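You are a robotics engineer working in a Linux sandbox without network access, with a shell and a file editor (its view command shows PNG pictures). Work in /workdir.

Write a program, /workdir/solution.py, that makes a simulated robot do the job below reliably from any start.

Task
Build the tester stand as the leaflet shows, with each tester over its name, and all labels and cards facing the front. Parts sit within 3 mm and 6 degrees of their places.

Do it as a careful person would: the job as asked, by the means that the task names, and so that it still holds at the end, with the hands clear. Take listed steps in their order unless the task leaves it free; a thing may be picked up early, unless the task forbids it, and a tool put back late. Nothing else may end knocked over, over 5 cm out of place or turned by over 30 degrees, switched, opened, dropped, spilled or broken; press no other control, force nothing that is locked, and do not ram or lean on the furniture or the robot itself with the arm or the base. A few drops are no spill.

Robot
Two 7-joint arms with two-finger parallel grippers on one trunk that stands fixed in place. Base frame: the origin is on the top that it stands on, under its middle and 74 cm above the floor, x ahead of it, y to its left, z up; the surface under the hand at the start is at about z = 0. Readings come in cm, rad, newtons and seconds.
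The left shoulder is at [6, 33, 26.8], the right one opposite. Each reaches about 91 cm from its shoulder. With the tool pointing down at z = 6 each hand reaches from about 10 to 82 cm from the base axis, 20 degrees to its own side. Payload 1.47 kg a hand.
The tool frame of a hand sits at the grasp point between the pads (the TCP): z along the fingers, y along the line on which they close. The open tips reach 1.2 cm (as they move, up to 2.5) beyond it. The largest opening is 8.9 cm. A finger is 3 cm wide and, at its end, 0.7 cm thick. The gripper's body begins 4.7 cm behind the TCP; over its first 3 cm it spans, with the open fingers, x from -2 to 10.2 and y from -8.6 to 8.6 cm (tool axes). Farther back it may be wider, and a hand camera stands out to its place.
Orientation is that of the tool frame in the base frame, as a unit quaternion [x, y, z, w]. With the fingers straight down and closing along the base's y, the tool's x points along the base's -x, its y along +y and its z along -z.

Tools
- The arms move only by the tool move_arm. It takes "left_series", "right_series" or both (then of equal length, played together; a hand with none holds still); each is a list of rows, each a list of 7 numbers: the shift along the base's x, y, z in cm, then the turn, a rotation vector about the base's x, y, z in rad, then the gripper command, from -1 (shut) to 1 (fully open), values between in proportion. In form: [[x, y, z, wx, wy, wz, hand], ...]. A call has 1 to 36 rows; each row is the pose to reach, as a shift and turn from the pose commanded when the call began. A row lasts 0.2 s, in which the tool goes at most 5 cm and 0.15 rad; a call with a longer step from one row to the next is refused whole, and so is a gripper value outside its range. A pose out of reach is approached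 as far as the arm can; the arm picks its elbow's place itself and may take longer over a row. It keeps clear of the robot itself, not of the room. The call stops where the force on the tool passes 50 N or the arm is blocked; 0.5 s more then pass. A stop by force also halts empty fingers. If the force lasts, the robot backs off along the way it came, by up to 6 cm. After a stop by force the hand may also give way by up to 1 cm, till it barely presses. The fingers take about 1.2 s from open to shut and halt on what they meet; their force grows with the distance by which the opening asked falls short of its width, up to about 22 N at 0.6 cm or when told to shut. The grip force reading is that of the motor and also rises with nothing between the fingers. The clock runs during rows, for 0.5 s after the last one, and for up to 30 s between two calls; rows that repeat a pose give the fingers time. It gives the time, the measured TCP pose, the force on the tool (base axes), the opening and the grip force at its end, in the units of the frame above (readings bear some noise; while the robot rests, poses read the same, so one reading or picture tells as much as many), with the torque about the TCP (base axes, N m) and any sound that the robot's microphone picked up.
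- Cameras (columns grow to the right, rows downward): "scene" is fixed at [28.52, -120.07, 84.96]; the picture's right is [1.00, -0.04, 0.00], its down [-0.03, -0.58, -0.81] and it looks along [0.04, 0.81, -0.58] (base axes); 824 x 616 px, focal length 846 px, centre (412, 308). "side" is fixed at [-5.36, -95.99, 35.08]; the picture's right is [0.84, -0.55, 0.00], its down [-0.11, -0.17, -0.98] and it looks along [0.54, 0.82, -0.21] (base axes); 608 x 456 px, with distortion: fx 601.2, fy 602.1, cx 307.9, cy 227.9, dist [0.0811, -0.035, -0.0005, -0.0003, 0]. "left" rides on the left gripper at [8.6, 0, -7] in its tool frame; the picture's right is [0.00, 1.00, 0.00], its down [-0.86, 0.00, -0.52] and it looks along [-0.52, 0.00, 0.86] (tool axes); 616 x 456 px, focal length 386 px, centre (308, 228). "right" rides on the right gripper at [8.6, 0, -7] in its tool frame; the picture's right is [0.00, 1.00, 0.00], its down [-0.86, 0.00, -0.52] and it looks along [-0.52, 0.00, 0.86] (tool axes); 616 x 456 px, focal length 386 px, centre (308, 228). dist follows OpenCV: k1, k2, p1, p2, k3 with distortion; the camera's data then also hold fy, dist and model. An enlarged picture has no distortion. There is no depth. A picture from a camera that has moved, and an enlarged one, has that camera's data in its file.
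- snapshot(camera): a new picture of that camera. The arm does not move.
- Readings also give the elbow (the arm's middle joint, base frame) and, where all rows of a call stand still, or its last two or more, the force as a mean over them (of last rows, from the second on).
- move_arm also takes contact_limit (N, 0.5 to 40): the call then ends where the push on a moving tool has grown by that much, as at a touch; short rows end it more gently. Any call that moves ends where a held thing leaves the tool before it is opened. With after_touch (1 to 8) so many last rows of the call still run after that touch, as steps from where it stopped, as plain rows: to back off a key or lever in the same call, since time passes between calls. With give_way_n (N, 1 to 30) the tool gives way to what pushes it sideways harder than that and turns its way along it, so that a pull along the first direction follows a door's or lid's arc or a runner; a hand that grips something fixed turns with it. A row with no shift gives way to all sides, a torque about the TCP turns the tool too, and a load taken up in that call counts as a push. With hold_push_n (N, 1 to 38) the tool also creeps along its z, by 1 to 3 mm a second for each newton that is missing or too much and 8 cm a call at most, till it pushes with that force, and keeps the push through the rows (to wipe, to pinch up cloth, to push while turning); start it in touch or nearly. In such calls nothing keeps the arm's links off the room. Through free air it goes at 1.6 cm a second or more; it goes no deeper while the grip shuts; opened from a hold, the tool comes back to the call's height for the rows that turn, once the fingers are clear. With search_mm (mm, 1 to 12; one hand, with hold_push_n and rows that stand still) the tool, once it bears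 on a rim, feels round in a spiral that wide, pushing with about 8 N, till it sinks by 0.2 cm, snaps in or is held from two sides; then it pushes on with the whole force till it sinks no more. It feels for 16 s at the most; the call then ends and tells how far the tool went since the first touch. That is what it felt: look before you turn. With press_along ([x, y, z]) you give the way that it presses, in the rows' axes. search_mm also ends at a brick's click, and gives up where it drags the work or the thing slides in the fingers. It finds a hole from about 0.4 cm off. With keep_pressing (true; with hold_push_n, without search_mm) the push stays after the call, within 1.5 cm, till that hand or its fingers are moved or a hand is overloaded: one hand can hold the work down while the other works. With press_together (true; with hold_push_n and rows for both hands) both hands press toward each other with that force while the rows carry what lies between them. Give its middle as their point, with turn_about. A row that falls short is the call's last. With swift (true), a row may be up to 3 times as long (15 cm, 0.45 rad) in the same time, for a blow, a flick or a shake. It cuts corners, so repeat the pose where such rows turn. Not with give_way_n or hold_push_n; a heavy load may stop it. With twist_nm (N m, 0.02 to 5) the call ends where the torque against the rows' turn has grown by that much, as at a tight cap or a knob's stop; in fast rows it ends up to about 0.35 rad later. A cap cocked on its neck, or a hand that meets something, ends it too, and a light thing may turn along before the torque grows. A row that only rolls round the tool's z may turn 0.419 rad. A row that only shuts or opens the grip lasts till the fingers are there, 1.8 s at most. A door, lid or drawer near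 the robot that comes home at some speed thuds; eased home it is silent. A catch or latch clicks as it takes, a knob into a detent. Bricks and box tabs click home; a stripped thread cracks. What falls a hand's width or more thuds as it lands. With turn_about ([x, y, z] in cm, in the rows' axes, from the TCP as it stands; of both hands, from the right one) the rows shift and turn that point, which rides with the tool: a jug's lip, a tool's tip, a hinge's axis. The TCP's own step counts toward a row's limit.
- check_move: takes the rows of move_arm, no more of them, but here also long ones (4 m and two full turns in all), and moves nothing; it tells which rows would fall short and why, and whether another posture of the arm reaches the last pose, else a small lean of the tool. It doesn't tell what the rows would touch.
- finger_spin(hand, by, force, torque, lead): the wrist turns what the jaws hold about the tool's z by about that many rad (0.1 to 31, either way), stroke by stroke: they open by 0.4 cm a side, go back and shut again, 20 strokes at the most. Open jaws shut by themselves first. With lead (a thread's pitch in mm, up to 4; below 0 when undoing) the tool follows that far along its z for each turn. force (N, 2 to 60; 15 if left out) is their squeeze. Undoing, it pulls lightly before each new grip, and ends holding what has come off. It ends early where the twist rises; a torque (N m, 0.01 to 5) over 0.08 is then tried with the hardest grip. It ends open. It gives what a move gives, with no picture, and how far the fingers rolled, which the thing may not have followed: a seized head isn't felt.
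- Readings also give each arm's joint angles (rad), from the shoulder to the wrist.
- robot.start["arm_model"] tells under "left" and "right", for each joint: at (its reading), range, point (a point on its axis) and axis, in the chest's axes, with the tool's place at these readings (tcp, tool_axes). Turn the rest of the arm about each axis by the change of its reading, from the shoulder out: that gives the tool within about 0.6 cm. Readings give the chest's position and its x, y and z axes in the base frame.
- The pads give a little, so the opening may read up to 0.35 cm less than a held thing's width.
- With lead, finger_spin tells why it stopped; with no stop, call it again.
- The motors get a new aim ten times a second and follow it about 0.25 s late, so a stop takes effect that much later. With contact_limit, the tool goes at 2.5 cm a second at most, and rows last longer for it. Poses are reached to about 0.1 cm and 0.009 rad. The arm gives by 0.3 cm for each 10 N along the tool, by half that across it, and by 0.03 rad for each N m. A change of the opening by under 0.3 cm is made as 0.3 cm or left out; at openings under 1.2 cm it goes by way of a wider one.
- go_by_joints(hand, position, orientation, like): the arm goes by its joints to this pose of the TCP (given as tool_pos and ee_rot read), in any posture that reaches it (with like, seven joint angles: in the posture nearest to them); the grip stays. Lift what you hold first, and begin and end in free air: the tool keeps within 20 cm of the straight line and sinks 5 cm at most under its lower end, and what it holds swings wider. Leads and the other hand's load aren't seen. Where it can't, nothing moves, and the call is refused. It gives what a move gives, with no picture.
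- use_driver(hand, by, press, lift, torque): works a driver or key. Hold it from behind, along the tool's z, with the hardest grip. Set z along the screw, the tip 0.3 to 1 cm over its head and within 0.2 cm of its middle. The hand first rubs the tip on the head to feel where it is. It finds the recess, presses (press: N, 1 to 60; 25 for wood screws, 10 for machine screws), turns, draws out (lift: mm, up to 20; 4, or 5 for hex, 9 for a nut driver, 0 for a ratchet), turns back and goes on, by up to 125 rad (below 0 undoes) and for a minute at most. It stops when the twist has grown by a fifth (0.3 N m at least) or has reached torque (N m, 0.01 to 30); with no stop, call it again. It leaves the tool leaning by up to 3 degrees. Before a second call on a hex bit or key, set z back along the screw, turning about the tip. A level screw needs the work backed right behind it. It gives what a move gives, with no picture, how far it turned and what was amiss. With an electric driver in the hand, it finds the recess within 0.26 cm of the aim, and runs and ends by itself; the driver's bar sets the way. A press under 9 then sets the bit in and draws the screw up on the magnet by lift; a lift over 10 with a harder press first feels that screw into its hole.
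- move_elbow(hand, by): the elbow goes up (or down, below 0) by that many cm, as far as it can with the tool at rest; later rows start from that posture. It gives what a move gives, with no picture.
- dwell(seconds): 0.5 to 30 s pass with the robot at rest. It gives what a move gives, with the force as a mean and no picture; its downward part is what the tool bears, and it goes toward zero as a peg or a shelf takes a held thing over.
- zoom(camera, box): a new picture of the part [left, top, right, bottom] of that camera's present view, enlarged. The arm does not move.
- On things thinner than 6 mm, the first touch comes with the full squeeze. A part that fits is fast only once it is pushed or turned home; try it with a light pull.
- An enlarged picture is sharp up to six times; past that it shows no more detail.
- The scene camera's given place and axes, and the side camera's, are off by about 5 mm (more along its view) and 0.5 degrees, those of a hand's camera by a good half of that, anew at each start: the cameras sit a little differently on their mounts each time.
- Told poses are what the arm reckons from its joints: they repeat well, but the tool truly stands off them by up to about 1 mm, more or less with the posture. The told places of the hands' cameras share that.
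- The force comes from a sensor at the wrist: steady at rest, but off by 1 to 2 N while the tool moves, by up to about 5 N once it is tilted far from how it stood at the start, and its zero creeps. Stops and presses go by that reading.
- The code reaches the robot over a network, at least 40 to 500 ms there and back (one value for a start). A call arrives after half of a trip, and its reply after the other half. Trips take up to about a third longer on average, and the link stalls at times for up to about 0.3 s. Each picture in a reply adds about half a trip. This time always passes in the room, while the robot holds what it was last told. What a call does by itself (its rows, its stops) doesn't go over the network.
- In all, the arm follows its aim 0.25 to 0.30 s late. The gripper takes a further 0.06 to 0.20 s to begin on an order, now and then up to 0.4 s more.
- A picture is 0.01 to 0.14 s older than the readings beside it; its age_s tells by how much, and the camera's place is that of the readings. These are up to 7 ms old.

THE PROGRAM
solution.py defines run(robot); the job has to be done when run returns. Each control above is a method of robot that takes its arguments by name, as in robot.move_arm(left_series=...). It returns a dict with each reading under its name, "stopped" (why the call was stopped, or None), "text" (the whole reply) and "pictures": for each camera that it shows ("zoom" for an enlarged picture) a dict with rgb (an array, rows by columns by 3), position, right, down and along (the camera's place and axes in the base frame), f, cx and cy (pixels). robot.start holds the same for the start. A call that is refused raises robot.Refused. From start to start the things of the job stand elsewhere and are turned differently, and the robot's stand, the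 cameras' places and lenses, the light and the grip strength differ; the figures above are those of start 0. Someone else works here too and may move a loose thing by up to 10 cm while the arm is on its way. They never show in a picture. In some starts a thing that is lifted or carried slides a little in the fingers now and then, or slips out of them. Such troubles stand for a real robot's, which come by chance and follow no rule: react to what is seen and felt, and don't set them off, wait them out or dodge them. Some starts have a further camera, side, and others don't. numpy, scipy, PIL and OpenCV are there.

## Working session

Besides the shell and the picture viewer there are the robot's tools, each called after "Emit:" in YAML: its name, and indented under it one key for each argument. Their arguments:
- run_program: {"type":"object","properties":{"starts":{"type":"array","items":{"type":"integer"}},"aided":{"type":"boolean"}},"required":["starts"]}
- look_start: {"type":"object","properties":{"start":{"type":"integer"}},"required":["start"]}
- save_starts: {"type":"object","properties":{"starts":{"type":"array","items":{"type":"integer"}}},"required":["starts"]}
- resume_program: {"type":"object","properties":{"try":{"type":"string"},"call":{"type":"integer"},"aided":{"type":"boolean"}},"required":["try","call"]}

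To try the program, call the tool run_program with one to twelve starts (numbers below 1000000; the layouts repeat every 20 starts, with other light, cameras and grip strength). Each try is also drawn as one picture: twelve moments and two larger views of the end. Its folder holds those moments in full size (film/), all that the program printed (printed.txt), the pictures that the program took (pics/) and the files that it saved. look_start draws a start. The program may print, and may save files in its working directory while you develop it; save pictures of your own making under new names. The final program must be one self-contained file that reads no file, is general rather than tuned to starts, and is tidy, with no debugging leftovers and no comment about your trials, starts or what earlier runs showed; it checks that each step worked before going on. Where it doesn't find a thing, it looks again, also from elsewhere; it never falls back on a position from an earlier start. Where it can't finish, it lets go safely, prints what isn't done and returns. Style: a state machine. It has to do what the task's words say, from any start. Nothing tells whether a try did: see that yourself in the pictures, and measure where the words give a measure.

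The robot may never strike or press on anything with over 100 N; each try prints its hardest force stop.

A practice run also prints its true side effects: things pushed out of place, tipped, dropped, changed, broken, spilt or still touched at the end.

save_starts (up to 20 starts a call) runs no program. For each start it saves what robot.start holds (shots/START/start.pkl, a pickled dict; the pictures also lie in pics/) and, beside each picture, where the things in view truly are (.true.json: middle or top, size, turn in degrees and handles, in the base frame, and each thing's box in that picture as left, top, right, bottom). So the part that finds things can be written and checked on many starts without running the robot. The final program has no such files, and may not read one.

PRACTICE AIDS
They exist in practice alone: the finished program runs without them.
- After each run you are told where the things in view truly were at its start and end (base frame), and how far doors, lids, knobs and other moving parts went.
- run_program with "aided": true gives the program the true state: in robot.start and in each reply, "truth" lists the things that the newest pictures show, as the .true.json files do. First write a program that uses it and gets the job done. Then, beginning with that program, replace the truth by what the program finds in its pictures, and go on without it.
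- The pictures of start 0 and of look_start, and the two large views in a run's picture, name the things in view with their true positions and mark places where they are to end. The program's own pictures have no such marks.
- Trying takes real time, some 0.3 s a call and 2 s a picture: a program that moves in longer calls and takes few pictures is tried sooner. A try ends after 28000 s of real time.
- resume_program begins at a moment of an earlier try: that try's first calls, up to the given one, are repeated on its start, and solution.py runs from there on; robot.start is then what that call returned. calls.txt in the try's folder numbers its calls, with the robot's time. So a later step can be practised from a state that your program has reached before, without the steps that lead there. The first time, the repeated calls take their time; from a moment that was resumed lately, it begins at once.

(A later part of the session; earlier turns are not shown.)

```bash
cd /workdir; wc -l src/*; cat src/a_geometry.py src/b_shapes.py
```

```text
   82 src/a_geometry.py
  252 src/b_shapes.py
  194 src/d_fit.py
  281 src/e_parts.py
  179 src/f_robot.py
  176 src/g_find.py
  230 src/h_plan.py
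   88 src/i_move.py
  277 src/j_eyes.py
  302 src/k_job.py
 2061 total
import collections
import contextlib
import functools
import itertools
from dataclasses import dataclass

import cv2
import numpy as np
from scipy.spatial.transform import Rotation

EX, EY, EZ = np.eye(3)


# ---------------------------------------------------------------- rigid motions
# A pose is a 4 x 4 matrix in cm; angles are in degrees unless named otherwise.

def pose(at=(0, 0, 0), turn=None):
    T = np.eye(4)
    T[:3, 3] = at
    if turn is not None:
        T[:3, :3] = turn
    return T


def shift(x=0.0, y=0.0, z=0.0):
    return pose((x, y, z))


def spin(axis, degrees):
    return pose(turn=Rotation.from_rotvec(np.radians(degrees) * np.asarray(axis, float)).as_matrix())


def twist(x):
    """The pose for a shift and a rotation vector (rad)."""
    return pose(x[:3], Rotation.from_rotvec(x[3:]).as_matrix())


def inverse(T):
    return pose(-T[:3, :3].T @ T[:3, 3], T[:3, :3].T)


def carry(T, points):
    return np.asarray(points, float) @ T[:3, :3].T + T[:3, 3]


def step_between(A, B):
    """Shift and rotation vector (rad), in base axes, that lead from pose A to pose B."""
    return np.r_[B[:3, 3] - A[:3, 3], Rotation.from_matrix(B[:3, :3] @ A[:3, :3].T).as_rotvec()]


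def stepped(A, step):
    return pose(A[:3, 3] + step[:3], Rotation.from_rotvec(step[3:]).as_matrix() @ A[:3, :3])


def apart(A, B):
    """Distance and angle between two poses."""
    step = step_between(A, B)
    return np.linalg.norm(step[:3]), np.degrees(np.linalg.norm(step[3:]))


def raised(T, dz):
    return shift(z=dz) @ T


def heading(T):
    return np.degrees(np.arctan2(T[1, 0], T[0, 0]))


def tilt(T):
    return np.degrees(np.arccos(np.clip(T[2, 2], -1, 1)))


def levelled(T, z):
    return pose((T[0, 3], T[1, 3], z)) @ spin(EZ, heading(T))


def unit(v):
    return v / np.maximum(np.linalg.norm(v, axis=-1, keepdims=True), 1e-9)


def dot(a, b):
    return np.sum(a * b, axis=-1)


# ---------------------------------------------------------------- shapes
# A shape's frame lies in the middle of its foot: x to the right as seen from the front,
# y to the back, z up.

EDGE_PITCH = 0.25


def oval(a, b, power, angles):
    c, s = np.cos(angles), np.sin(angles)
    r = (np.abs(c) ** power + np.abs(s) ** power) ** (-1 / power)
    return np.stack([a * r * c, b * r * s], axis=-1)


def box_span(start, ray, low, high):
    """Where the lines start + t * ray enter and leave a box."""
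    ray = np.where(np.abs(ray) < 1e-9, 1e-9, ray)
    t0, t1 = (low - start) / ray, (high - start) / ray
    return np.minimum(t0, t1).max(axis=-1), np.maximum(t0, t1).min(axis=-1)


def box_distance(points, low, high):
    beyond = np.maximum(low - points, points - high)
    return np.linalg.norm(np.maximum(beyond, 0), axis=-1) + np.minimum(beyond.max(axis=-1), 0)


def box_corners(low, high):
    return np.array(list(itertools.product(*zip(low, high))))


def box_skin(low, high, pitch):
    """Points on the faces of a box."""
    lines = [np.linspace(a, b, int(np.ceil(abs(b - a) / pitch)) + 1) for a, b in zip(low, high)]
    grid = np.stack(np.meshgrid(*lines, indexing="ij"), axis=-1)
    outer = np.ones(grid.shape[:3], bool)
    outer[1:-1, 1:-1, 1:-1] = False
    return grid[outer]


class Blocks:
    """A shape made of boxes with rounded edges and of holes with chamfered mouths."""

    def __init__(self):
        self.boxes = []
        self.edges = np.zeros((0, 15))

    def add_edge(self, points, tangent, normal_a, normal_b, radius=0.0, weight=1.0, detail=0.0):
        """An edge between two faces. One of a hole has a detail: the width it takes to tell it."""
        columns = [np.broadcast_to(v, points.shape) for v in (points, tangent, normal_a, normal_b)]
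        extras = np.broadcast_to([radius, weight, detail], (len(points), 3))
        self.edges = np.vstack([self.edges, np.hstack(columns + [extras])])

    def add_line(self, a, b, normal_a, normal_b, radius=0.0, weight=1.0, detail=0.0):
        length = np.linalg.norm(b - a)
        count = max(2, int(length / EDGE_PITCH + 0.5))
        trim = min(0.3 * length, 0.08 + radius)
        along = np.linspace(trim, length - trim, count)[:, None]
        self.add_edge(a + along * unit(b - a), unit(b - a), normal_a, normal_b, radius, weight, detail)

    def add_box(self, size, at=(0, 0, 0), radius=0.0, weight=1.0, foot_weight=0.3):
        half = np.array(size) / 2
        middle = np.array(at) + EZ * half[2]
        self.boxes.append((middle - half, middle + half))
        axes = np.eye(3)
        for i, j, k in ((0, 1, 2), (1, 0, 2), (2, 0, 1)):
            for sj, sk in itertools.product((-1, 1), repeat=2):
                centre = middle + sj * half[j] * axes[j] + sk * half[k] * axes[k]
                share = foot_weight if k == 2 and sk < 0 else 1.0
                self.add_line(centre - half[i] * axes[i], centre + half[i] * axes[i],
                              sj * axes[j], sk * axes[k], radius, weight * share)
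        return self

    def add_square_hole(self, at, size, chamfer):
        half = np.array(size) / 2
        for (i, out), side in itertools.product(((0, EX), (1, EY)), (-1, 1)):
            along, slope = np.cross(EZ, out), unit(EZ - side * out)
            for grow, depth, other, detail in ((chamfer, 0, EZ, chamfer), (0, chamfer, -side * out, 1.0)):
                centre = np.array(at) + side * out * (half[i] + grow) - EZ * depth
                reach = along * (half[1 - i] + grow)
                self.add_line(centre - reach, centre + reach, slope, other, detail=detail)
        return self

    def add_oval_hole(self, at, size, power, chamfer):
        angles = np.linspace(0, 2 * np.pi, 48, endpoint=False)
        ring = np.c_[oval(size[0] / 2, size[1] / 2, power, angles), np.zeros(len(angles))]
        tangent = unit(np.roll(ring, -1, 0) - np.roll(ring, 1, 0))
        out = np.cross(tangent, EZ)
        self.add_edge(ring + at + chamfer * out, tangent, unit(EZ - out), EZ, detail=chamfer)
        self.add_edge(ring + at - chamfer * EZ, tangent, unit(EZ - out), -out, detail=1.0)
        return self

    @property
    def bounds(self):
        return np.min([b[0] for b in self.boxes], 0), np.max([b[1] for b in self.boxes], 0)

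    def contour(self, eye, focal):
        """Points of the edges seen from the eye, the direction across each, and their weights."""
        points, tangent, a, b = (self.edges[:, i:i + 3] for i in (0, 3, 6, 9))
        radius, weight, detail = self.edges[:, 12:13], self.edges[:, 13], self.edges[:, 14]
        ray = unit(eye - points)
        sees_a, sees_b = dot(a, ray) > 0, dot(b, ray) > 0
        across = unit(np.cross(ray, tangent))
        across *= np.where(dot(across, a + b) < 0, -1, 1)[:, None]
        inner = sees_a & sees_b
        points = points + radius * (np.where(inner[:, None], unit(a + b), across) - a - b)
        weight = weight * np.where(inner & (radius[:, 0] > 0), 0.3, 1.0)
        keep = (sees_a | sees_b) & (np.abs(dot(ray, tangent)) < 0.985)
        resolved = detail * focal > 3 * np.linalg.norm(eye - points, axis=1)
        keep &= np.where(detail > 0, resolved | ~inner, ~self.hides(points, eye, -0.02 - 0.3 * radius.max()))
        return points[keep], across[keep], weight[keep]

    def hides(self, points, eye, margin):
        hidden = np.zeros(len(points), bool)
        for low, high in self.boxes:
            enter, leave = box_span(points, eye - points, low - margin, high + margin)
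            hidden |= (enter < leave) & (leave > 0) & (enter < 1)
        return hidden

    def distance(self, points):
        return np.min([box_distance(points, low, high) for low, high in self.boxes], axis=0)

    def hull(self):
        return np.vstack([box_skin(low, high, 1.0) for low, high in self.boxes])

    def surface(self, eye):
        """Points that lie well within the shape's outline."""
        low, high = self.boxes[0]
        return low + (high - low) * np.array(list(itertools.product((0.12, 0.37, 0.63, 0.88), (0.15, 0.85), (0.55, 0.85))))

    def face_depth(self, x, z):
        return np.full_like(x, self.bounds[1][1])


class Bottle:
    """A shape with oval sections, given as rows of height, half width and half depth."""

    def __init__(self, sections, power, cap_from, cap_power):
        self.sections = np.array(sections, float)
        self.power, self.cap_from, self.cap_power = power, cap_from, cap_power
        top = self.sections[-1, 0]
        corner = np.array([*self.sections[:, 1:].max(axis=0), top])
        self.bounds = corner * [-1, -1, 0], corner
        self.boxes = [self.bounds]
        run = np.r_[0, np.cumsum(np.linalg.norm(np.diff(self.sections, axis=0), axis=1))]
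        stops = np.linspace(0, run[-1], int(top / 0.1))
        z, a, b = (np.interp(stops, run, column)[:, None] for column in self.sections.T)
        angles = np.linspace(0, 2 * np.pi, 64, endpoint=False)
        rings = oval(a, b, self.power_at(z), angles)
        self.skin = np.dstack([rings, np.broadcast_to(z, rings.shape[:2])])
        around = np.roll(self.skin, -1, 1) - np.roll(self.skin, 1, 1)
        self.normals = unit(np.cross(around, np.gradient(self.skin, axis=0)))
        self.normals[0], self.normals[-1] = -EZ, EZ
        a, b = self.half_widths(cap_from)
        self.seam = np.c_[oval(a, b, self.power_at(cap_from), angles[::2]), np.full(32, cap_from)]

    def power_at(self, z):
        return np.interp(z, [self.cap_from - 1, self.cap_from], [self.power, self.cap_power])

    def half_widths(self, z):
        return (np.interp(z, self.sections[:, 0], self.sections[:, i]) for i in (1, 2))

    def contour(self, eye, focal):
        facing = dot(self.normals, unit(eye - self.skin))
        points, across, weights = [], [], []
        for axis, weight in ((0, 0.7), (1, 0.4)):
            ahead = [np.roll(v, -1, axis) for v in (facing, self.skin, self.normals)]
            turns = facing * ahead[0] < 0
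            turns[-1] &= axis == 1
            share = (facing[turns] / (facing[turns] - ahead[0][turns]))[:, None]
            points.append(self.skin[turns] * (1 - share) + ahead[1][turns] * share)
            across.append(unit(self.normals[turns] * (1 - share) + ahead[2][turns] * share))
            weights.append(np.full(len(share), weight))
        tangent, ray = unit(np.roll(self.seam, -1, 0) - np.roll(self.seam, 1, 0)), unit(eye - self.seam)
        front = dot(np.cross(tangent, EZ), ray) > 0.15
        points.append(self.seam[front])
        across.append(unit(np.cross(ray, tangent))[front])
        weights.append(np.ones(front.sum()))
        points, across, weights = (np.concatenate(v) for v in (points, across, weights))
        keep = ~self.hides(points, eye, -0.05)
        return points[keep], across[keep], weights[keep]

    def hides(self, points, eye, margin):
        low, high = self.bounds
        enter, leave = box_span(points, eye - points, low - margin, high + margin)
        enter = np.maximum(enter, 0)
        hidden = enter < leave
        t = np.linspace(enter[hidden], leave[hidden], 24)[..., None]
        x, y, z = np.moveaxis(points[hidden] + t * (eye - points[hidden]), -1, 0)
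        a, b = (np.maximum(w + margin, 1e-3) for w in self.half_widths(z))
        power = self.power_at(z)
        hidden[hidden] = (np.abs(x / a) ** power + np.abs(y / b) ** power < 1).any(axis=0)
        return hidden

    def distance(self, points):
        x, y, z = np.moveaxis(points, -1, 0)
        a, b = self.half_widths(np.clip(z, 0.3, self.bounds[1][2] - 0.3))
        power = self.power_at(z)
        level = np.maximum((np.abs(x / a) ** power + np.abs(y / b) ** power) ** (1 / power), 1e-6)
        beyond = np.stack([0.9 * np.hypot(x, y) * (1 - 1 / level), np.maximum(-z, z - self.bounds[1][2])])
        return np.linalg.norm(np.maximum(beyond, 0), axis=0) + np.minimum(beyond.max(axis=0), 0)

    def hull(self):
        return np.vstack([self.skin[:-1:8, ::4].reshape(-1, 3), self.skin[-1, ::4]])

    def surface(self, eye):
        points, normals = (v[4::6, ::5].reshape(-1, 3) for v in (self.skin, self.normals))
        points = points[dot(normals, unit(eye - points)) > 0.35]
        return points[~self.hides(points, eye, -0.05)]

    def face_depth(self, x, z):
        a, b = self.half_widths(z)
        return b * np.maximum(1 - np.abs(x / a) ** self.power, 0) ** (1 / self.power)


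OPEN = 8.9
CAMERA_BOXES = [((3.5, -0.6, -12.8), (8.2, 0.6, -9.0)), ((8.4, -1.2, -7.1), (9.9, 1.2, -6.5)),
                ((7.5, -1.2, -7.8), (10.3, 1.2, -7.1)), ((7.5, -1.2, -9.9), (10.7, 1.2, -7.8))]


def finger_tip(width):
    """How far the finger tips reach beyond the TCP at an opening."""
    return np.sqrt(5.5 ** 2 - (width / 2 - 0.82) ** 2) - 3.0


@functools.lru_cache(maxsize=None)
def gripper_boxes(width):
    """The gripper as boxes in its tool frame, the two fingers first."""
    tip, half = finger_tip(width), width / 2
    boxes = [((-1.5, half, tip - 4.1), (1.5, half + 0.65, tip)),
             ((-0.8, half, tip - 4.1), (0.8, half + 1.3, tip - 0.8)),
             ((-1.4, half, -4.8), (1.4, half + 1.6, tip - 4.1))]
    joint, elbow = np.array([0, half + 1.2, tip - 4.6]), np.array([0, 4.55 + 0.42 * width, tip - 6.7 - 0.17 * width])
    for a, b in ((joint, elbow), (elbow, np.array([0, 4.0, -8.5]))):
        boxes += [(middle - (0.75, 0.55, 0.55), middle + (0.75, 0.55, 0.55)) for middle in np.linspace(a, b, 6)]
    boxes = [box for low, high in boxes
             for box in ((low, high), ((low[0], -high[1], low[2]), (high[0], -low[1], high[2])))]
    boxes += [((-2.0, -5.1, -8.2), (3.0, 5.1, -4.7)), ((-2.6, -3.5, -8.2), (3.3, 3.5, -6.5)),
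              ((-2.8, -5.1, -15.0), (3.2, 5.1, -8.2)), ((-3.7, -3.7, -26.0), (3.7, 3.7, -8.2)),
              ((-5.5, -1.7, -11.9), (-3.2, 1.7, -8.2)), *CAMERA_BOXES]
    return [(np.array(low), np.array(high)) for low, high in boxes]


@functools.lru_cache(maxsize=None)
def gripper_skin(width, pitch=0.7):
    return np.vstack([box_skin(low, high, pitch) for low, high in gripper_boxes(width)])


def gripper_shape(width, with_camera):
    shape = Blocks()
    shape.boxes = gripper_boxes(round(width, 1))[:None if with_camera else -len(CAMERA_BOXES)]
    return shape
```

```bash
cd /workdir; cat src/d_fit.py src/e_parts.py
```

```text
# ---------------------------------------------------------------- fitting shapes to pictures

class Placed:
    """Anything whose pose T can be estimated: a thing, a camera's mount or an arm's error."""

    def __init__(self, T=None, shape=None):
        self.T = np.eye(4) if T is None else T
        self.shape = shape

    def hides(self, points, eye, margin):
        back = inverse(self.T)
        return self.shape.hides(carry(back, points), carry(back, eye), margin)


class Mount(Placed):
    """How a camera truly sits on its hand and, once it is calibrated, how it renders white."""

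    def __init__(self):
        super().__init__()
        self.white = None


class View:
    """One picture, the pose of its camera and the parts of the robot that may hide things."""

    def __init__(self, picture, mount=None, error=None, hands=()):
        self.rgb = np.asarray(picture["rgb"], np.float32)
        self.f, self.centre = picture["f"], np.array([picture["cx"], picture["cy"]]) - 0.5
        self.size = np.array(self.rgb.shape[1::-1])
        axes = np.column_stack([picture[key] for key in ("right", "down", "along")])
        self.told = pose(picture["position"], Rotation.from_matrix(axes).as_matrix())
        self.mount, self.error, self.hands = mount or Mount(), error or Placed(), list(hands)
        self.blurs = {}

    @property
    def camera(self):
        return self.error.T @ self.told @ self.mount.T

    @property
    def eye(self):
        return self.camera[:3, 3]

    def project(self, points):
        """Pixels and depths of points in the base frame."""
        local = carry(inverse(self.camera), points)
        depth = np.maximum(local[..., 2], 1e-3)
        return self.centre + self.f * local[..., :2] / depth[..., None], depth

    def rays(self, pixels):
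        flat = (np.asarray(pixels, float) - self.centre) / self.f
        return np.concatenate([flat, np.ones_like(flat[..., :1])], axis=-1) @ self.camera[:3, :3].T

    def within(self, pixels, border=0.0):
        return np.all((pixels >= border) & (pixels <= self.size - 1 - border), axis=-1)

    def blurred(self, sigma):
        sigma = 0.7 * 2 ** max(0, round(np.log2(sigma / 0.7)))
        if sigma not in self.blurs:
            self.blurs[sigma] = cv2.GaussianBlur(self.rgb, (0, 0), sigma)
        return self.blurs[sigma]

    def slope(self, points):
        """How the pixels of points change with their places: n x 2 x 3."""
        pixels, depth = self.project(points)
        axes = self.camera[:3, :3].T
        return (self.f * axes[:2] - (pixels - self.centre)[..., None] * axes[2]) / depth[:, None, None]


def sample(image, pixels):
    flat = np.asarray(pixels, np.float32).reshape(-1, 2)
    padded = np.zeros((len(flat) // 1024 + 1, 1024, 2), np.float32)
    padded.reshape(-1, 2)[:len(flat)] = flat
    values = cv2.remap(image, padded, None, cv2.INTER_LINEAR, borderMode=cv2.BORDER_REPLICATE)
    return values.reshape(-1, *image.shape[2:])[:len(flat)].reshape(pixels.shape[:-1] + image.shape[2:])


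class EdgeMatch:
    """The edges that a picture shows near the contour of a thing, up to reach (cm) away."""

    TAPS, PEAKS = 29, 4

    def __init__(self, view, thing, reach, others):
        self.view, self.thing = view, thing
        eye = view.eye
        local, across, weight = thing.shape.contour(carry(inverse(thing.T), eye), view.f)
        points = carry(thing.T, local)
        pixels, depth = view.project(points)
        keep = view.within(pixels, 4) & (depth > 3)
        for other in view.hands + [other for other in others if other is not thing]:
            keep[keep] = ~other.hides(points[keep], eye, 0.06)
        self.local, self.weight, self.pixels, self.whole = local[keep], weight[keep], pixels[keep], weight.sum()
        self.scale = view.f / depth[keep]
        if len(self.local):
            self.normal = unit((across[keep] @ thing.T[:3, :3].T @ view.camera[:3, :3])[:, :2])
            self.find_peaks(reach)

    def find_peaks(self, reach):
        half = self.TAPS // 2
        self.span = np.maximum(reach * self.scale, 2.0)
        step = np.maximum(self.span / (half - 2), 0.5)
        sideways = self.normal[:, ::-1] * [1, -1] * np.maximum(0.04 * self.scale, 0.7)[:, None]
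        offsets = np.arange(-half, half + 1) * step[:, None]
        line = self.pixels[:, None] + offsets[..., None] * self.normal[:, None]
        image = self.view.blurred(0.7 * np.median(step))
        profile = np.mean([sample(image, line + k * sideways[:, None]) for k in range(-2, 3)], axis=0)
        change = np.linalg.norm(profile[:, 2:] - profile[:, :-2], axis=-1) / np.minimum(step, 1)[:, None]
        change /= np.sqrt(np.maximum(profile[:, 1:-1].mean(axis=-1), 30) / 130)
        before, middle, after = change[:, :-2], change[:, 1:-1], change[:, 2:]
        peak = (middle > before) & (middle >= after) & self.view.within(line[:, 2:-2], 1)
        best = np.argsort(-middle * peak, axis=1)[:, :self.PEAKS]
        before, middle, after, peak, offsets = (np.take_along_axis(v, best, 1) for v in (
            before, middle, after, peak, offsets[:, 2:-2]))
        bend = np.minimum(before - 2 * middle + after, -1e-6)
        self.found = offsets + step[:, None] * np.clip(0.5 * (before - after) / bend, -0.5, 0.5)
        floor = np.maximum(7.0, 0.25 * middle[:, :1])
        self.belief = peak * middle ** 3 / (middle ** 3 + floor ** 3)

    def gaps(self, width):
        """For each point, the way (px) to its likely edge and the trust in that edge."""
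        points = carry(self.thing.T, self.local)
        way = self.found - dot(self.view.project(points)[0] - self.pixels, self.normal)[:, None]
        odds = self.belief * np.exp(-0.5 * (way / width[:, None]) ** 2)
        total = odds.sum(axis=1)
        return points, dot(odds, way) / np.maximum(total, 1e-9), total / (total + 0.15)


def fit(views, things, free, reaches=(0.6, 0.3, 0.15, 0.1), others=()):
    """Adjusts the poses in free till the things' contours lie on the pictures' edges.

    free maps each pose holder to its likely error (3 shifts in cm, 3 turns in degrees), in its
    own frame or, given as a pair, in another frame. Returns the remaining errors likewise.
    """
    holders = list(free)
    frames = [free[h][1] if isinstance(free[h], tuple) and len(free[h]) == 2 else h.T for h in holders]
    spreads = [free[h][0] if isinstance(free[h], tuple) and len(free[h]) == 2 else free[h] for h in holders]
    units = np.tile([1, 1, 1] + [np.pi / 180] * 3, len(holders))
    prior = np.diag((np.maximum(np.concatenate(spreads), 1e-4) * units) ** -2.0)
    starts = [inverse(frame) @ holder.T for frame, holder in zip(frames, holders)]
    x, normal = np.zeros(len(prior)), prior
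    for reach in reaches:
        matches = [EdgeMatch(view, thing, reach, [*things, *others]) for view in views for thing in things]
        for share in (0.6, 0.45, 0.3, 0.22, 0.22):
            normal, pull = prior.copy(), -prior @ x
            for match in matches:
                if not len(match.local):
                    continue
                view, width = match.view, np.maximum(share * match.span, 0.7)
                points, way, trust = match.gaps(width)
                slope = np.einsum("ni,nij->nj", match.normal, view.slope(points))
                rows = np.zeros((len(points), len(x)))
                for holder, sign, outer in ((match.thing, 1, np.eye(4)), (view.error, -1, np.eye(4)),
                                            (view.mount, -1, view.error.T @ view.told)):
                    if holder in free:
                        i = 6 * holders.index(holder)
                        frame = outer @ frames[i // 6] @ pose(x[i:i + 3])
                        rows[:, i:i + 3] = sign * slope @ frame[:3, :3]
                        rows[:, i + 3:i + 6] = sign * np.cross(points - frame[:3, 3], slope) @ frame[:3, :3]
                weight = trust * match.weight / (1.0 + (0.03 * match.scale) ** 2 + width ** 2)
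                normal += rows.T @ (rows * weight[:, None])
                pull += rows.T @ (way * weight)
            x += np.linalg.solve(normal, pull)
            for i, holder in enumerate(holders):
                holder.T = frames[i] @ twist(x[6 * i:6 * i + 6]) @ starts[i]
    errors = np.sqrt(np.diag(np.linalg.inv(normal))) / units
    return {holder: errors[6 * i:6 * i + 6] for i, holder in enumerate(holders)}


def support(views, thing, others=(), slack=0.05, least=0.0):
    """The share of a thing's visible contour that lies on edges; the least share of it counts as visible."""
    got = total = whole = 0.0
    for view in views:
        match = EdgeMatch(view, thing, 3 * slack, others)
        whole += match.whole
        if len(match.local):
            close = np.abs(match.found) < np.maximum(slack * match.scale, 1.0)[:, None]
            got += match.weight @ np.minimum(1.5 * (match.belief * close).max(axis=1), 1)
            total += match.weight.sum()
    return got / max(total, least * whole, 10.0)


def best_fit(views, thing, tries, others, enough):
    """Fits a thing from each try (pose, likely error, reaches) till one is good enough. Returns the best support."""
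    best, best_pose = 0.0, thing.T
    for thing.T, spread, reaches in tries:
        fit(views, [thing], {thing: spread}, reaches, others)
        score = support(views, thing, others)
        if score > best + 0.02:
            best, best_pose = score, thing.T
        if best > enough:
            break
    thing.T = best_pose
    return best


# ---------------------------------------------------------------- the kit

STAND_TOP = 2.4
BACK_ROW, MIDDLE_ROW, FRONT_ROW = 4.23, -0.19, -4.4
SOCKET_X, POCKET_X = 9.18, 7.22
CHAMFER = 0.125
FINGERS_DOWN = pose(turn=[[0, -1, 0], [-1, 0, 0], [0, 0, -1]])

# Colours as shares of the stand's white.
SLATE, GOLD, YELLOW, PLUM = (0.32, 0.38, 0.44), (0.76, 0.61, 0.27), (0.75, 0.64, 0.17), (0.23, 0.11, 0.17)
WINE, BROWN, SKY, WHITE = (0.29, 0.13, 0.16), (0.5, 0.35, 0.24), (0.31, 0.4, 0.48), (0.72, 0.73, 0.74)
ORANGE, GREEN, PAPER = (0.53, 0.29, 0.17), (0.27, 0.37, 0.34), (0.64, 0.61, 0.55)


@dataclass
class Grasp:
    """The tool's pose in a part's frame, the width between the pads and how much it is disliked."""
    tool: np.ndarray
    width: float
    cost: float

    @property
    def approach_opening(self):
        return round(min(self.width + 1.8, OPEN), 1)

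    @property
    def release_opening(self):
        return round(self.width + 1.0, 1)


def grasps(widths, points, bite, leans):
    """Pinches at the given points, bite cm up the pads, leaning about the line on which they close.

    widths maps the hand's turn (0: its camera in front) to the part's width there and a cost.
    A point is an offset from the part's axis toward the camera, a height and a cost.
    """
    found = []
    for (turn, (width, cost)), (offset, height, extra), lean in itertools.product(widths.items(), points, leans):
        tool = spin(EZ, turn) @ shift(0, -offset, height) @ spin(EX, lean) @ FINGERS_DOWN @ shift(z=bite - finger_tip(width))
        found.append(Grasp(tool, width, cost + extra + abs(lean) / 40))
    return found


def low_grasps(shape, widths, height):
    """Slanting pinches for a part that lies on its side, with a corner of each finger just above the floor."""
    found = []
    for (turn, width), lean, gap in itertools.product(widths.items(), (45, -45, 60, -60), (0.4, 0.6)):
        below_axis = shape.bounds[1][1 if turn % 180 == 0 else 0] - gap
        bite = (below_axis - 1.5 * np.cos(np.radians(lean))) / abs(np.sin(np.radians(lean)))
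        found += grasps({turn: width}, [(0, height, 3 * gap)], bite, [lean])
    return found


def both_ways(width, depth, depth_cost):
    return {0: (width, 0), 180: (width, 0), 90: (depth, depth_cost), 270: (depth, depth_cost)}


class Thing(Placed):
    """Something in the room, with the latest pictures that showed it where it is now.

    colours maps each colour that it has to the range of heights at which it shows.
    """

    reversible = False

    def __init__(self, name, shape, T=None, colours=()):
        super().__init__(T, shape)
        self.name, self.known, self.views = name, False, []
        self.colours = colours if isinstance(colours, dict) else dict.fromkeys(colours, (-np.inf, np.inf))
        self.corners = box_corners(*shape.bounds)
        self.height = shape.bounds[1][2]

    def skin(self):
        return self.shape.hull()

    def middle(self):
        return carry(self.T, EZ * self.height / 2)

    def paint(self, points):
        """Each colour, and at which of the points (in the thing's frame) it may show."""
        return [(colour, (points[:, 2] >= low) & (points[:, 2] < high)) for colour, (low, high) in self.colours.items()]

    def displacement(self, A, B):
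        """How far the thing's corners at one pose are from its corners at another."""
        gaps = np.linalg.norm(carry(A, self.corners)[:, None] - carry(B, self.corners), axis=-1)
        alike = self.reversible | (self.corners[:, None, 2] == self.corners[:, 2])
        return np.where(alike, gaps, np.inf).min(axis=1).max()


class Part(Thing):
    """A thing with a seat in the stand's frame, which it enters at the height of the mouth.

    label gives the half width and the range of heights of the writing on its front, if it has one.
    It is let go drop above its seat. The low holds are for when it has fallen over.
    """

    def __init__(self, name, shape, seat, mouth, holds, colours=(), label=None, drop=0.0, low_holds=()):
        super().__init__(name, shape, colours=colours)
        self.seat, self.depth, self.grasps = pose(seat), mouth - seat[2], holds
        self.label, self.drop, self.low_grasps = label, drop, list(low_holds)
        self.stands_alone, self.reversible = self.corners[-1, 1] > 0.5, not colours
        self.on_stand = None

    @property
    def seated(self):
        return self.on_stand is not None

    @property
    def fallen(self):
        return tilt(self.T) > 20

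    def label_points(self, face, count):
        """A grid on the front (face 1) or back (face -1), where the writing would be."""
        half_width, low, high = self.label
        x, z = np.meshgrid(np.linspace(-half_width, half_width, count), np.linspace(low, high, count))
        return np.stack([x, -face * self.shape.face_depth(x, z), z], axis=-1)


def make_stand():
    shape = Blocks().add_box((22.4, 11.2, STAND_TOP), radius=0.13, foot_weight=0.1)
    for side in (-1, 1):
        shape.add_square_hole((side * SOCKET_X, BACK_ROW, STAND_TOP), (1.66, 1.46), CHAMFER)
    shape.add_square_hole((0, MIDDLE_ROW, STAND_TOP), (5.92, 4.52), CHAMFER)
    shape.add_square_hole((0, FRONT_ROW, STAND_TOP), (7.19, 0.29), CHAMFER)
    shape.add_oval_hole((-POCKET_X, MIDDLE_ROW, STAND_TOP), (4.08, 2.35), 2.68, CHAMFER)
    shape.add_oval_hole((POCKET_X, MIDDLE_ROW, STAND_TOP), (4.43, 2.67), 3.18, CHAMFER)
    return Thing("stand", shape)


def make_card_board():
    """The board with the holders, less the edges at its back, which the header card hides."""
    shape = Blocks().add_box((20, 17, 0.8), radius=0.15, foot_weight=0.1)
    for size, at in (((18.9, 1.76, 3.0), (0, 6.22)), ((8.2, 1.8, 1.3), (0, -5.8)),
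                     ((2.8, 2.6, 2.1), (-6.5, -0.5)), ((2.8, 2.6, 2.1), (6.5, -0.5))):
        shape.add_box(size, (*at, 0.8), 0.12, weight=0.1 if size[0] > 10 else 0.3, foot_weight=0.1)
    shape.edges = shape.edges[shape.edges[:, 1] < 4.5]
    return Thing("card board", shape, colours=[SLATE])


def make_tester_board():
    return Thing("tester board", Blocks().add_box((18, 17, 0.6), radius=0.15, foot_weight=0.1), colours=[SLATE])


def make_backdrop():
    """The space behind the work that the hands keep out of, for the sake of what stands there."""
    shape = Blocks()
    shape.boxes = [(np.array([x, -90, -1]), np.array([70, 90, z]))
                   for x, z in ((1.5, 7.2), (6, 11.8), (10, 15), (12.5, 19), (15.5, 23), (18.5, 27))]
    return Thing("backdrop", shape)


def make_trunk():
    shape = Blocks().add_box((10.6, 10.6, 7.9)).add_box((19.4, 5.4, 2.2), (-2.4, 0, 7.9))
    for z in range(10, 40, 3):
        shape.add_box((6.0, 4.6, 3.0), (-0.5 * (z - 8), 0, z))
    return Thing("trunk", shape)


def make_post(name, side):
    shape = Blocks().add_box((0.56, 0.42, 10), weight=0.5, foot_weight=1)
    for flange in (-1, 1):
        shape.add_box((1.6, 0.49, 10), (0, flange * 0.455, 0), 0.08, foot_weight=1)
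    widths = both_ways(1.6, 1.4, 0.3)
    holds = grasps(widths, [(0, 8.2, 0)], 1.7, (0, 15, -15, 30, -30, 45, -45, 60, -60))
    return Part(name, shape, (side * SOCKET_X, BACK_ROW, 0.4), STAND_TOP, holds, low_holds=low_grasps(shape, widths, 7.5))


def make_header():
    shape = Blocks().add_box((17.6, 0.3, 17.0))
    shape.add_line(np.array([-8.8, -0.15, 0.5]), np.array([8.8, -0.15, 0.5]), -EY, -EY)
    holds = grasps({90: (0.3, 0), 270: (0.3, 0)}, [(0, 15.0, 0)], 2.0, (0, -12, 12, -24))
    return Part("header card", shape, (0, BACK_ROW, STAND_TOP), 10.6, holds, [PLUM, PAPER], (6.0, 12.4, 16.2))


def make_ticket():
    shape = Blocks().add_box((7.0, 0.2, 3.8), foot_weight=1)
    points = [(x, 3.3, abs(x) / 4) for x in (2.0, -2.0, 2.4, -2.4, 2.8, -2.8)]
    holds = grasps({90: (0.2, 0), 270: (0.2, 0)}, points, 0.6, (12, -12, 18, -18, 24, -24, 30, -30))
    return Part("price ticket", shape, (0, FRONT_ROW, 1.2), STAND_TOP, holds, [YELLOW, PAPER], (2.6, 1.9, 3.4), 0.7)


def make_plinth():
    shape = Blocks().add_box((5.8, 4.4, 3.2), radius=0.16, foot_weight=0.7)
    shape.add_oval_hole((0, 0, 3.2), (4.13, 2.645), 2.7, CHAMFER)
    holds = grasps(both_ways(5.8, 4.4, 0), [(0, 2.3, 0), (0, 2.7, 0.3)], 0.9, (0, 11, 15, -15, 22, 30, -30, 45, -45))
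    holds += grasps(both_ways(5.8, 4.4, 0), [(0.8, 2.7, 0.5)], 0.9, (7,))
    return Part("plinth", shape, (0, MIDDLE_ROW, 1.6), STAND_TOP, holds, [GOLD])


def make_tester(name, shape, body, cap, seat, mouth, hold_height):
    near = np.abs(shape.sections[:, 0] - hold_height) < 1.5
    widths = both_ways(*np.round(2 * shape.sections[near, 1:].max(axis=0), 1), 0)
    holds = grasps(widths, [(0, hold_height, 0)], 1.7, (0, 12, 15, -15, 20, 25, 30, -30, 35, -38, 45, -45, 60, -60))
    colours = {body: (0, shape.cap_from), cap: (shape.cap_from, np.inf)}
    label = (1.0, 0.3 * shape.bounds[1][2], 0.58 * shape.bounds[1][2])
    return Part(name, shape, seat, mouth, holds, colours, label, low_holds=low_grasps(shape, widths, hold_height))


NIGHT_LOTION = Bottle([(0, 1.77, 1.06), (0.12, 1.86, 1.14), (0.4, 1.93, 1.21), (1.5, 1.99, 1.24), (5.0, 2.02, 1.25),
                       (6.6, 2.0, 1.25), (7.4, 1.96, 1.23), (7.9, 1.87, 1.2), (8.25, 1.68, 1.19), (8.55, 1.33, 1.12),
                       (8.75, 1.07, 1.07), (10.45, 1.02, 1.02), (10.55, 1.0, 1.0), (10.6, 0.88, 0.88)], 2.62, 8.72, 2.0)
HAND_LOTION = Bottle([(0, 1.78, 0.91), (0.12, 1.88, 1.0), (0.4, 1.94, 1.07), (1.5, 1.96, 1.11), (3.0, 1.94, 1.09),
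                      (4.2, 1.85, 1.08), (5.4, 1.83, 1.06), (6.6, 1.85, 1.02), (7.4, 1.9, 1.0), (8.0, 1.94, 1.02),
                      (8.6, 1.79, 1.0), (9.2, 1.57, 0.97), (9.53, 1.35, 0.96), (9.65, 1.11, 0.8), (9.72, 0.44, 0.28)],
                     2.62, 7.88, 2.3)
FOOT_TALC = Bottle([(0, 1.88, 0.99), (0.12, 2.07, 1.18), (0.4, 2.16, 1.28), (1.3, 2.12, 1.28), (2.5, 2.06, 1.27),
                    (3.3, 1.93, 1.19), (4.1, 1.8, 1.14), (4.8, 1.71, 1.11), (5.4, 1.72, 1.1), (6.0, 1.93, 1.19),
                    (6.6, 2.05, 1.29), (8.27, 2.03, 1.29), (8.4, 1.95, 1.21), (8.47, 0.58, 0.43)], 2.84, 6.56, 2.23)


class Kit:
    """The things of the job; parts lists them in the order of the leaflet's steps."""

    def __init__(self):
        self.stand, self.card_board, self.tester_board = make_stand(), make_card_board(), make_tester_board()
        self.backdrop, self.trunk = make_backdrop(), make_trunk()
        self.posts = [make_post("right post", 1), make_post("left post", -1)]
        self.header, self.plinth, self.ticket = make_header(), make_plinth(), make_ticket()
        self.testers = [
            make_tester("night lotion", NIGHT_LOTION, WINE, BROWN, (0, MIDDLE_ROW, 3.3), 4.8, 6.3),
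            make_tester("foot talc", FOOT_TALC, SKY, WHITE, (POCKET_X, MIDDLE_ROW, 0.9), STAND_TOP, 7.3),
            make_tester("hand lotion", HAND_LOTION, ORANGE, GREEN, (-POCKET_X, MIDDLE_ROW, 0.9), STAND_TOP, 7.6)]
        self.parts = [*self.posts, self.header, self.plinth, *self.testers, self.ticket]
        self.holders = {self.posts[0]: shift(6.5, -0.5, 0.8), self.posts[1]: shift(-6.5, -0.5, 0.8),
                        self.header: shift(0, 6.22, 0.8), self.ticket: shift(0, -5.8, 0.8)}

    def things(self, *but):
        return [thing for thing in (self.stand, self.card_board, self.tester_board, *self.parts)
                if thing.known and thing not in but]

    def obstacles(self, *but):
        bases = [carry(base.T, base.corners) for base in self.things(*self.parts)]
        self.backdrop.T = shift(max((corners[:, 0].max() for corners in bases), default=38.0))
        return self.things(*but) + [self.backdrop, self.trunk]

    def home(self, part):
        return self.card_board if part in self.holders else self.tester_board

    def likely_place(self, thing):
        if isinstance(thing, Part) and self.home(thing).known:
            return self.home(thing).middle()
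        board = self.home(thing) if isinstance(thing, Part) else thing
        return np.array([27.0, {self.stand: 0, self.card_board: 26, self.tester_board: -24}[board], 0])

    def floor(self, thing, places):
        """The heights of the tops that a thing would rest on with its middle over the places."""
        heights = np.zeros(np.shape(places)[:-1])
        for base in self.things(*self.parts) if isinstance(thing, Part) else ():
            top = base.shape.boxes[0][1]
            heights = np.where(np.all(np.abs(carry(inverse(base.T), places)[..., :2]) < top[:2], axis=-1), top[2], heights)
        return heights

    def sockets(self, part):
        """The poses that a holder or the stand would give a part."""
        kin = self.posts if part in self.posts else [part]
        return ([self.card_board.T @ self.holders[p] for p in kin if p in self.holders and self.card_board.known]
                + [self.stand.T @ p.seat for p in kin if p in self.parts and self.stand.known])

    def mates(self, part):
        """The parts that take a part up."""
        return {self.header: self.posts, self.testers[0]: [self.plinth]}.get(part, [])

    def seat_line(self, part, like):
        """The seat of a part, the same way round as a given pose, under the mouth as that really is."""
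        seat = self.stand.T @ part.seat
        mates = [mate for mate in self.mates(part) if mate.seated]
        if mates:
            tops = np.array([carry(mate.T, EZ * mate.height) for mate in mates])
            seat[:2, 3] = tops.mean(axis=0)[:2]
            if len(tops) == 2:
                across = carry(inverse(seat), tops[0]) - carry(inverse(seat), tops[1])
                seat = seat @ spin(EZ, np.degrees(np.arctan(across[1] / across[0])))
        return seat if seat[:3, 0] @ like[:3, 0] > 0 else seat @ spin(EZ, 180)

    def follow_stand(self):
        for part in self.parts:
            if part.seated:
                part.T = self.stand.T @ part.on_stand
```

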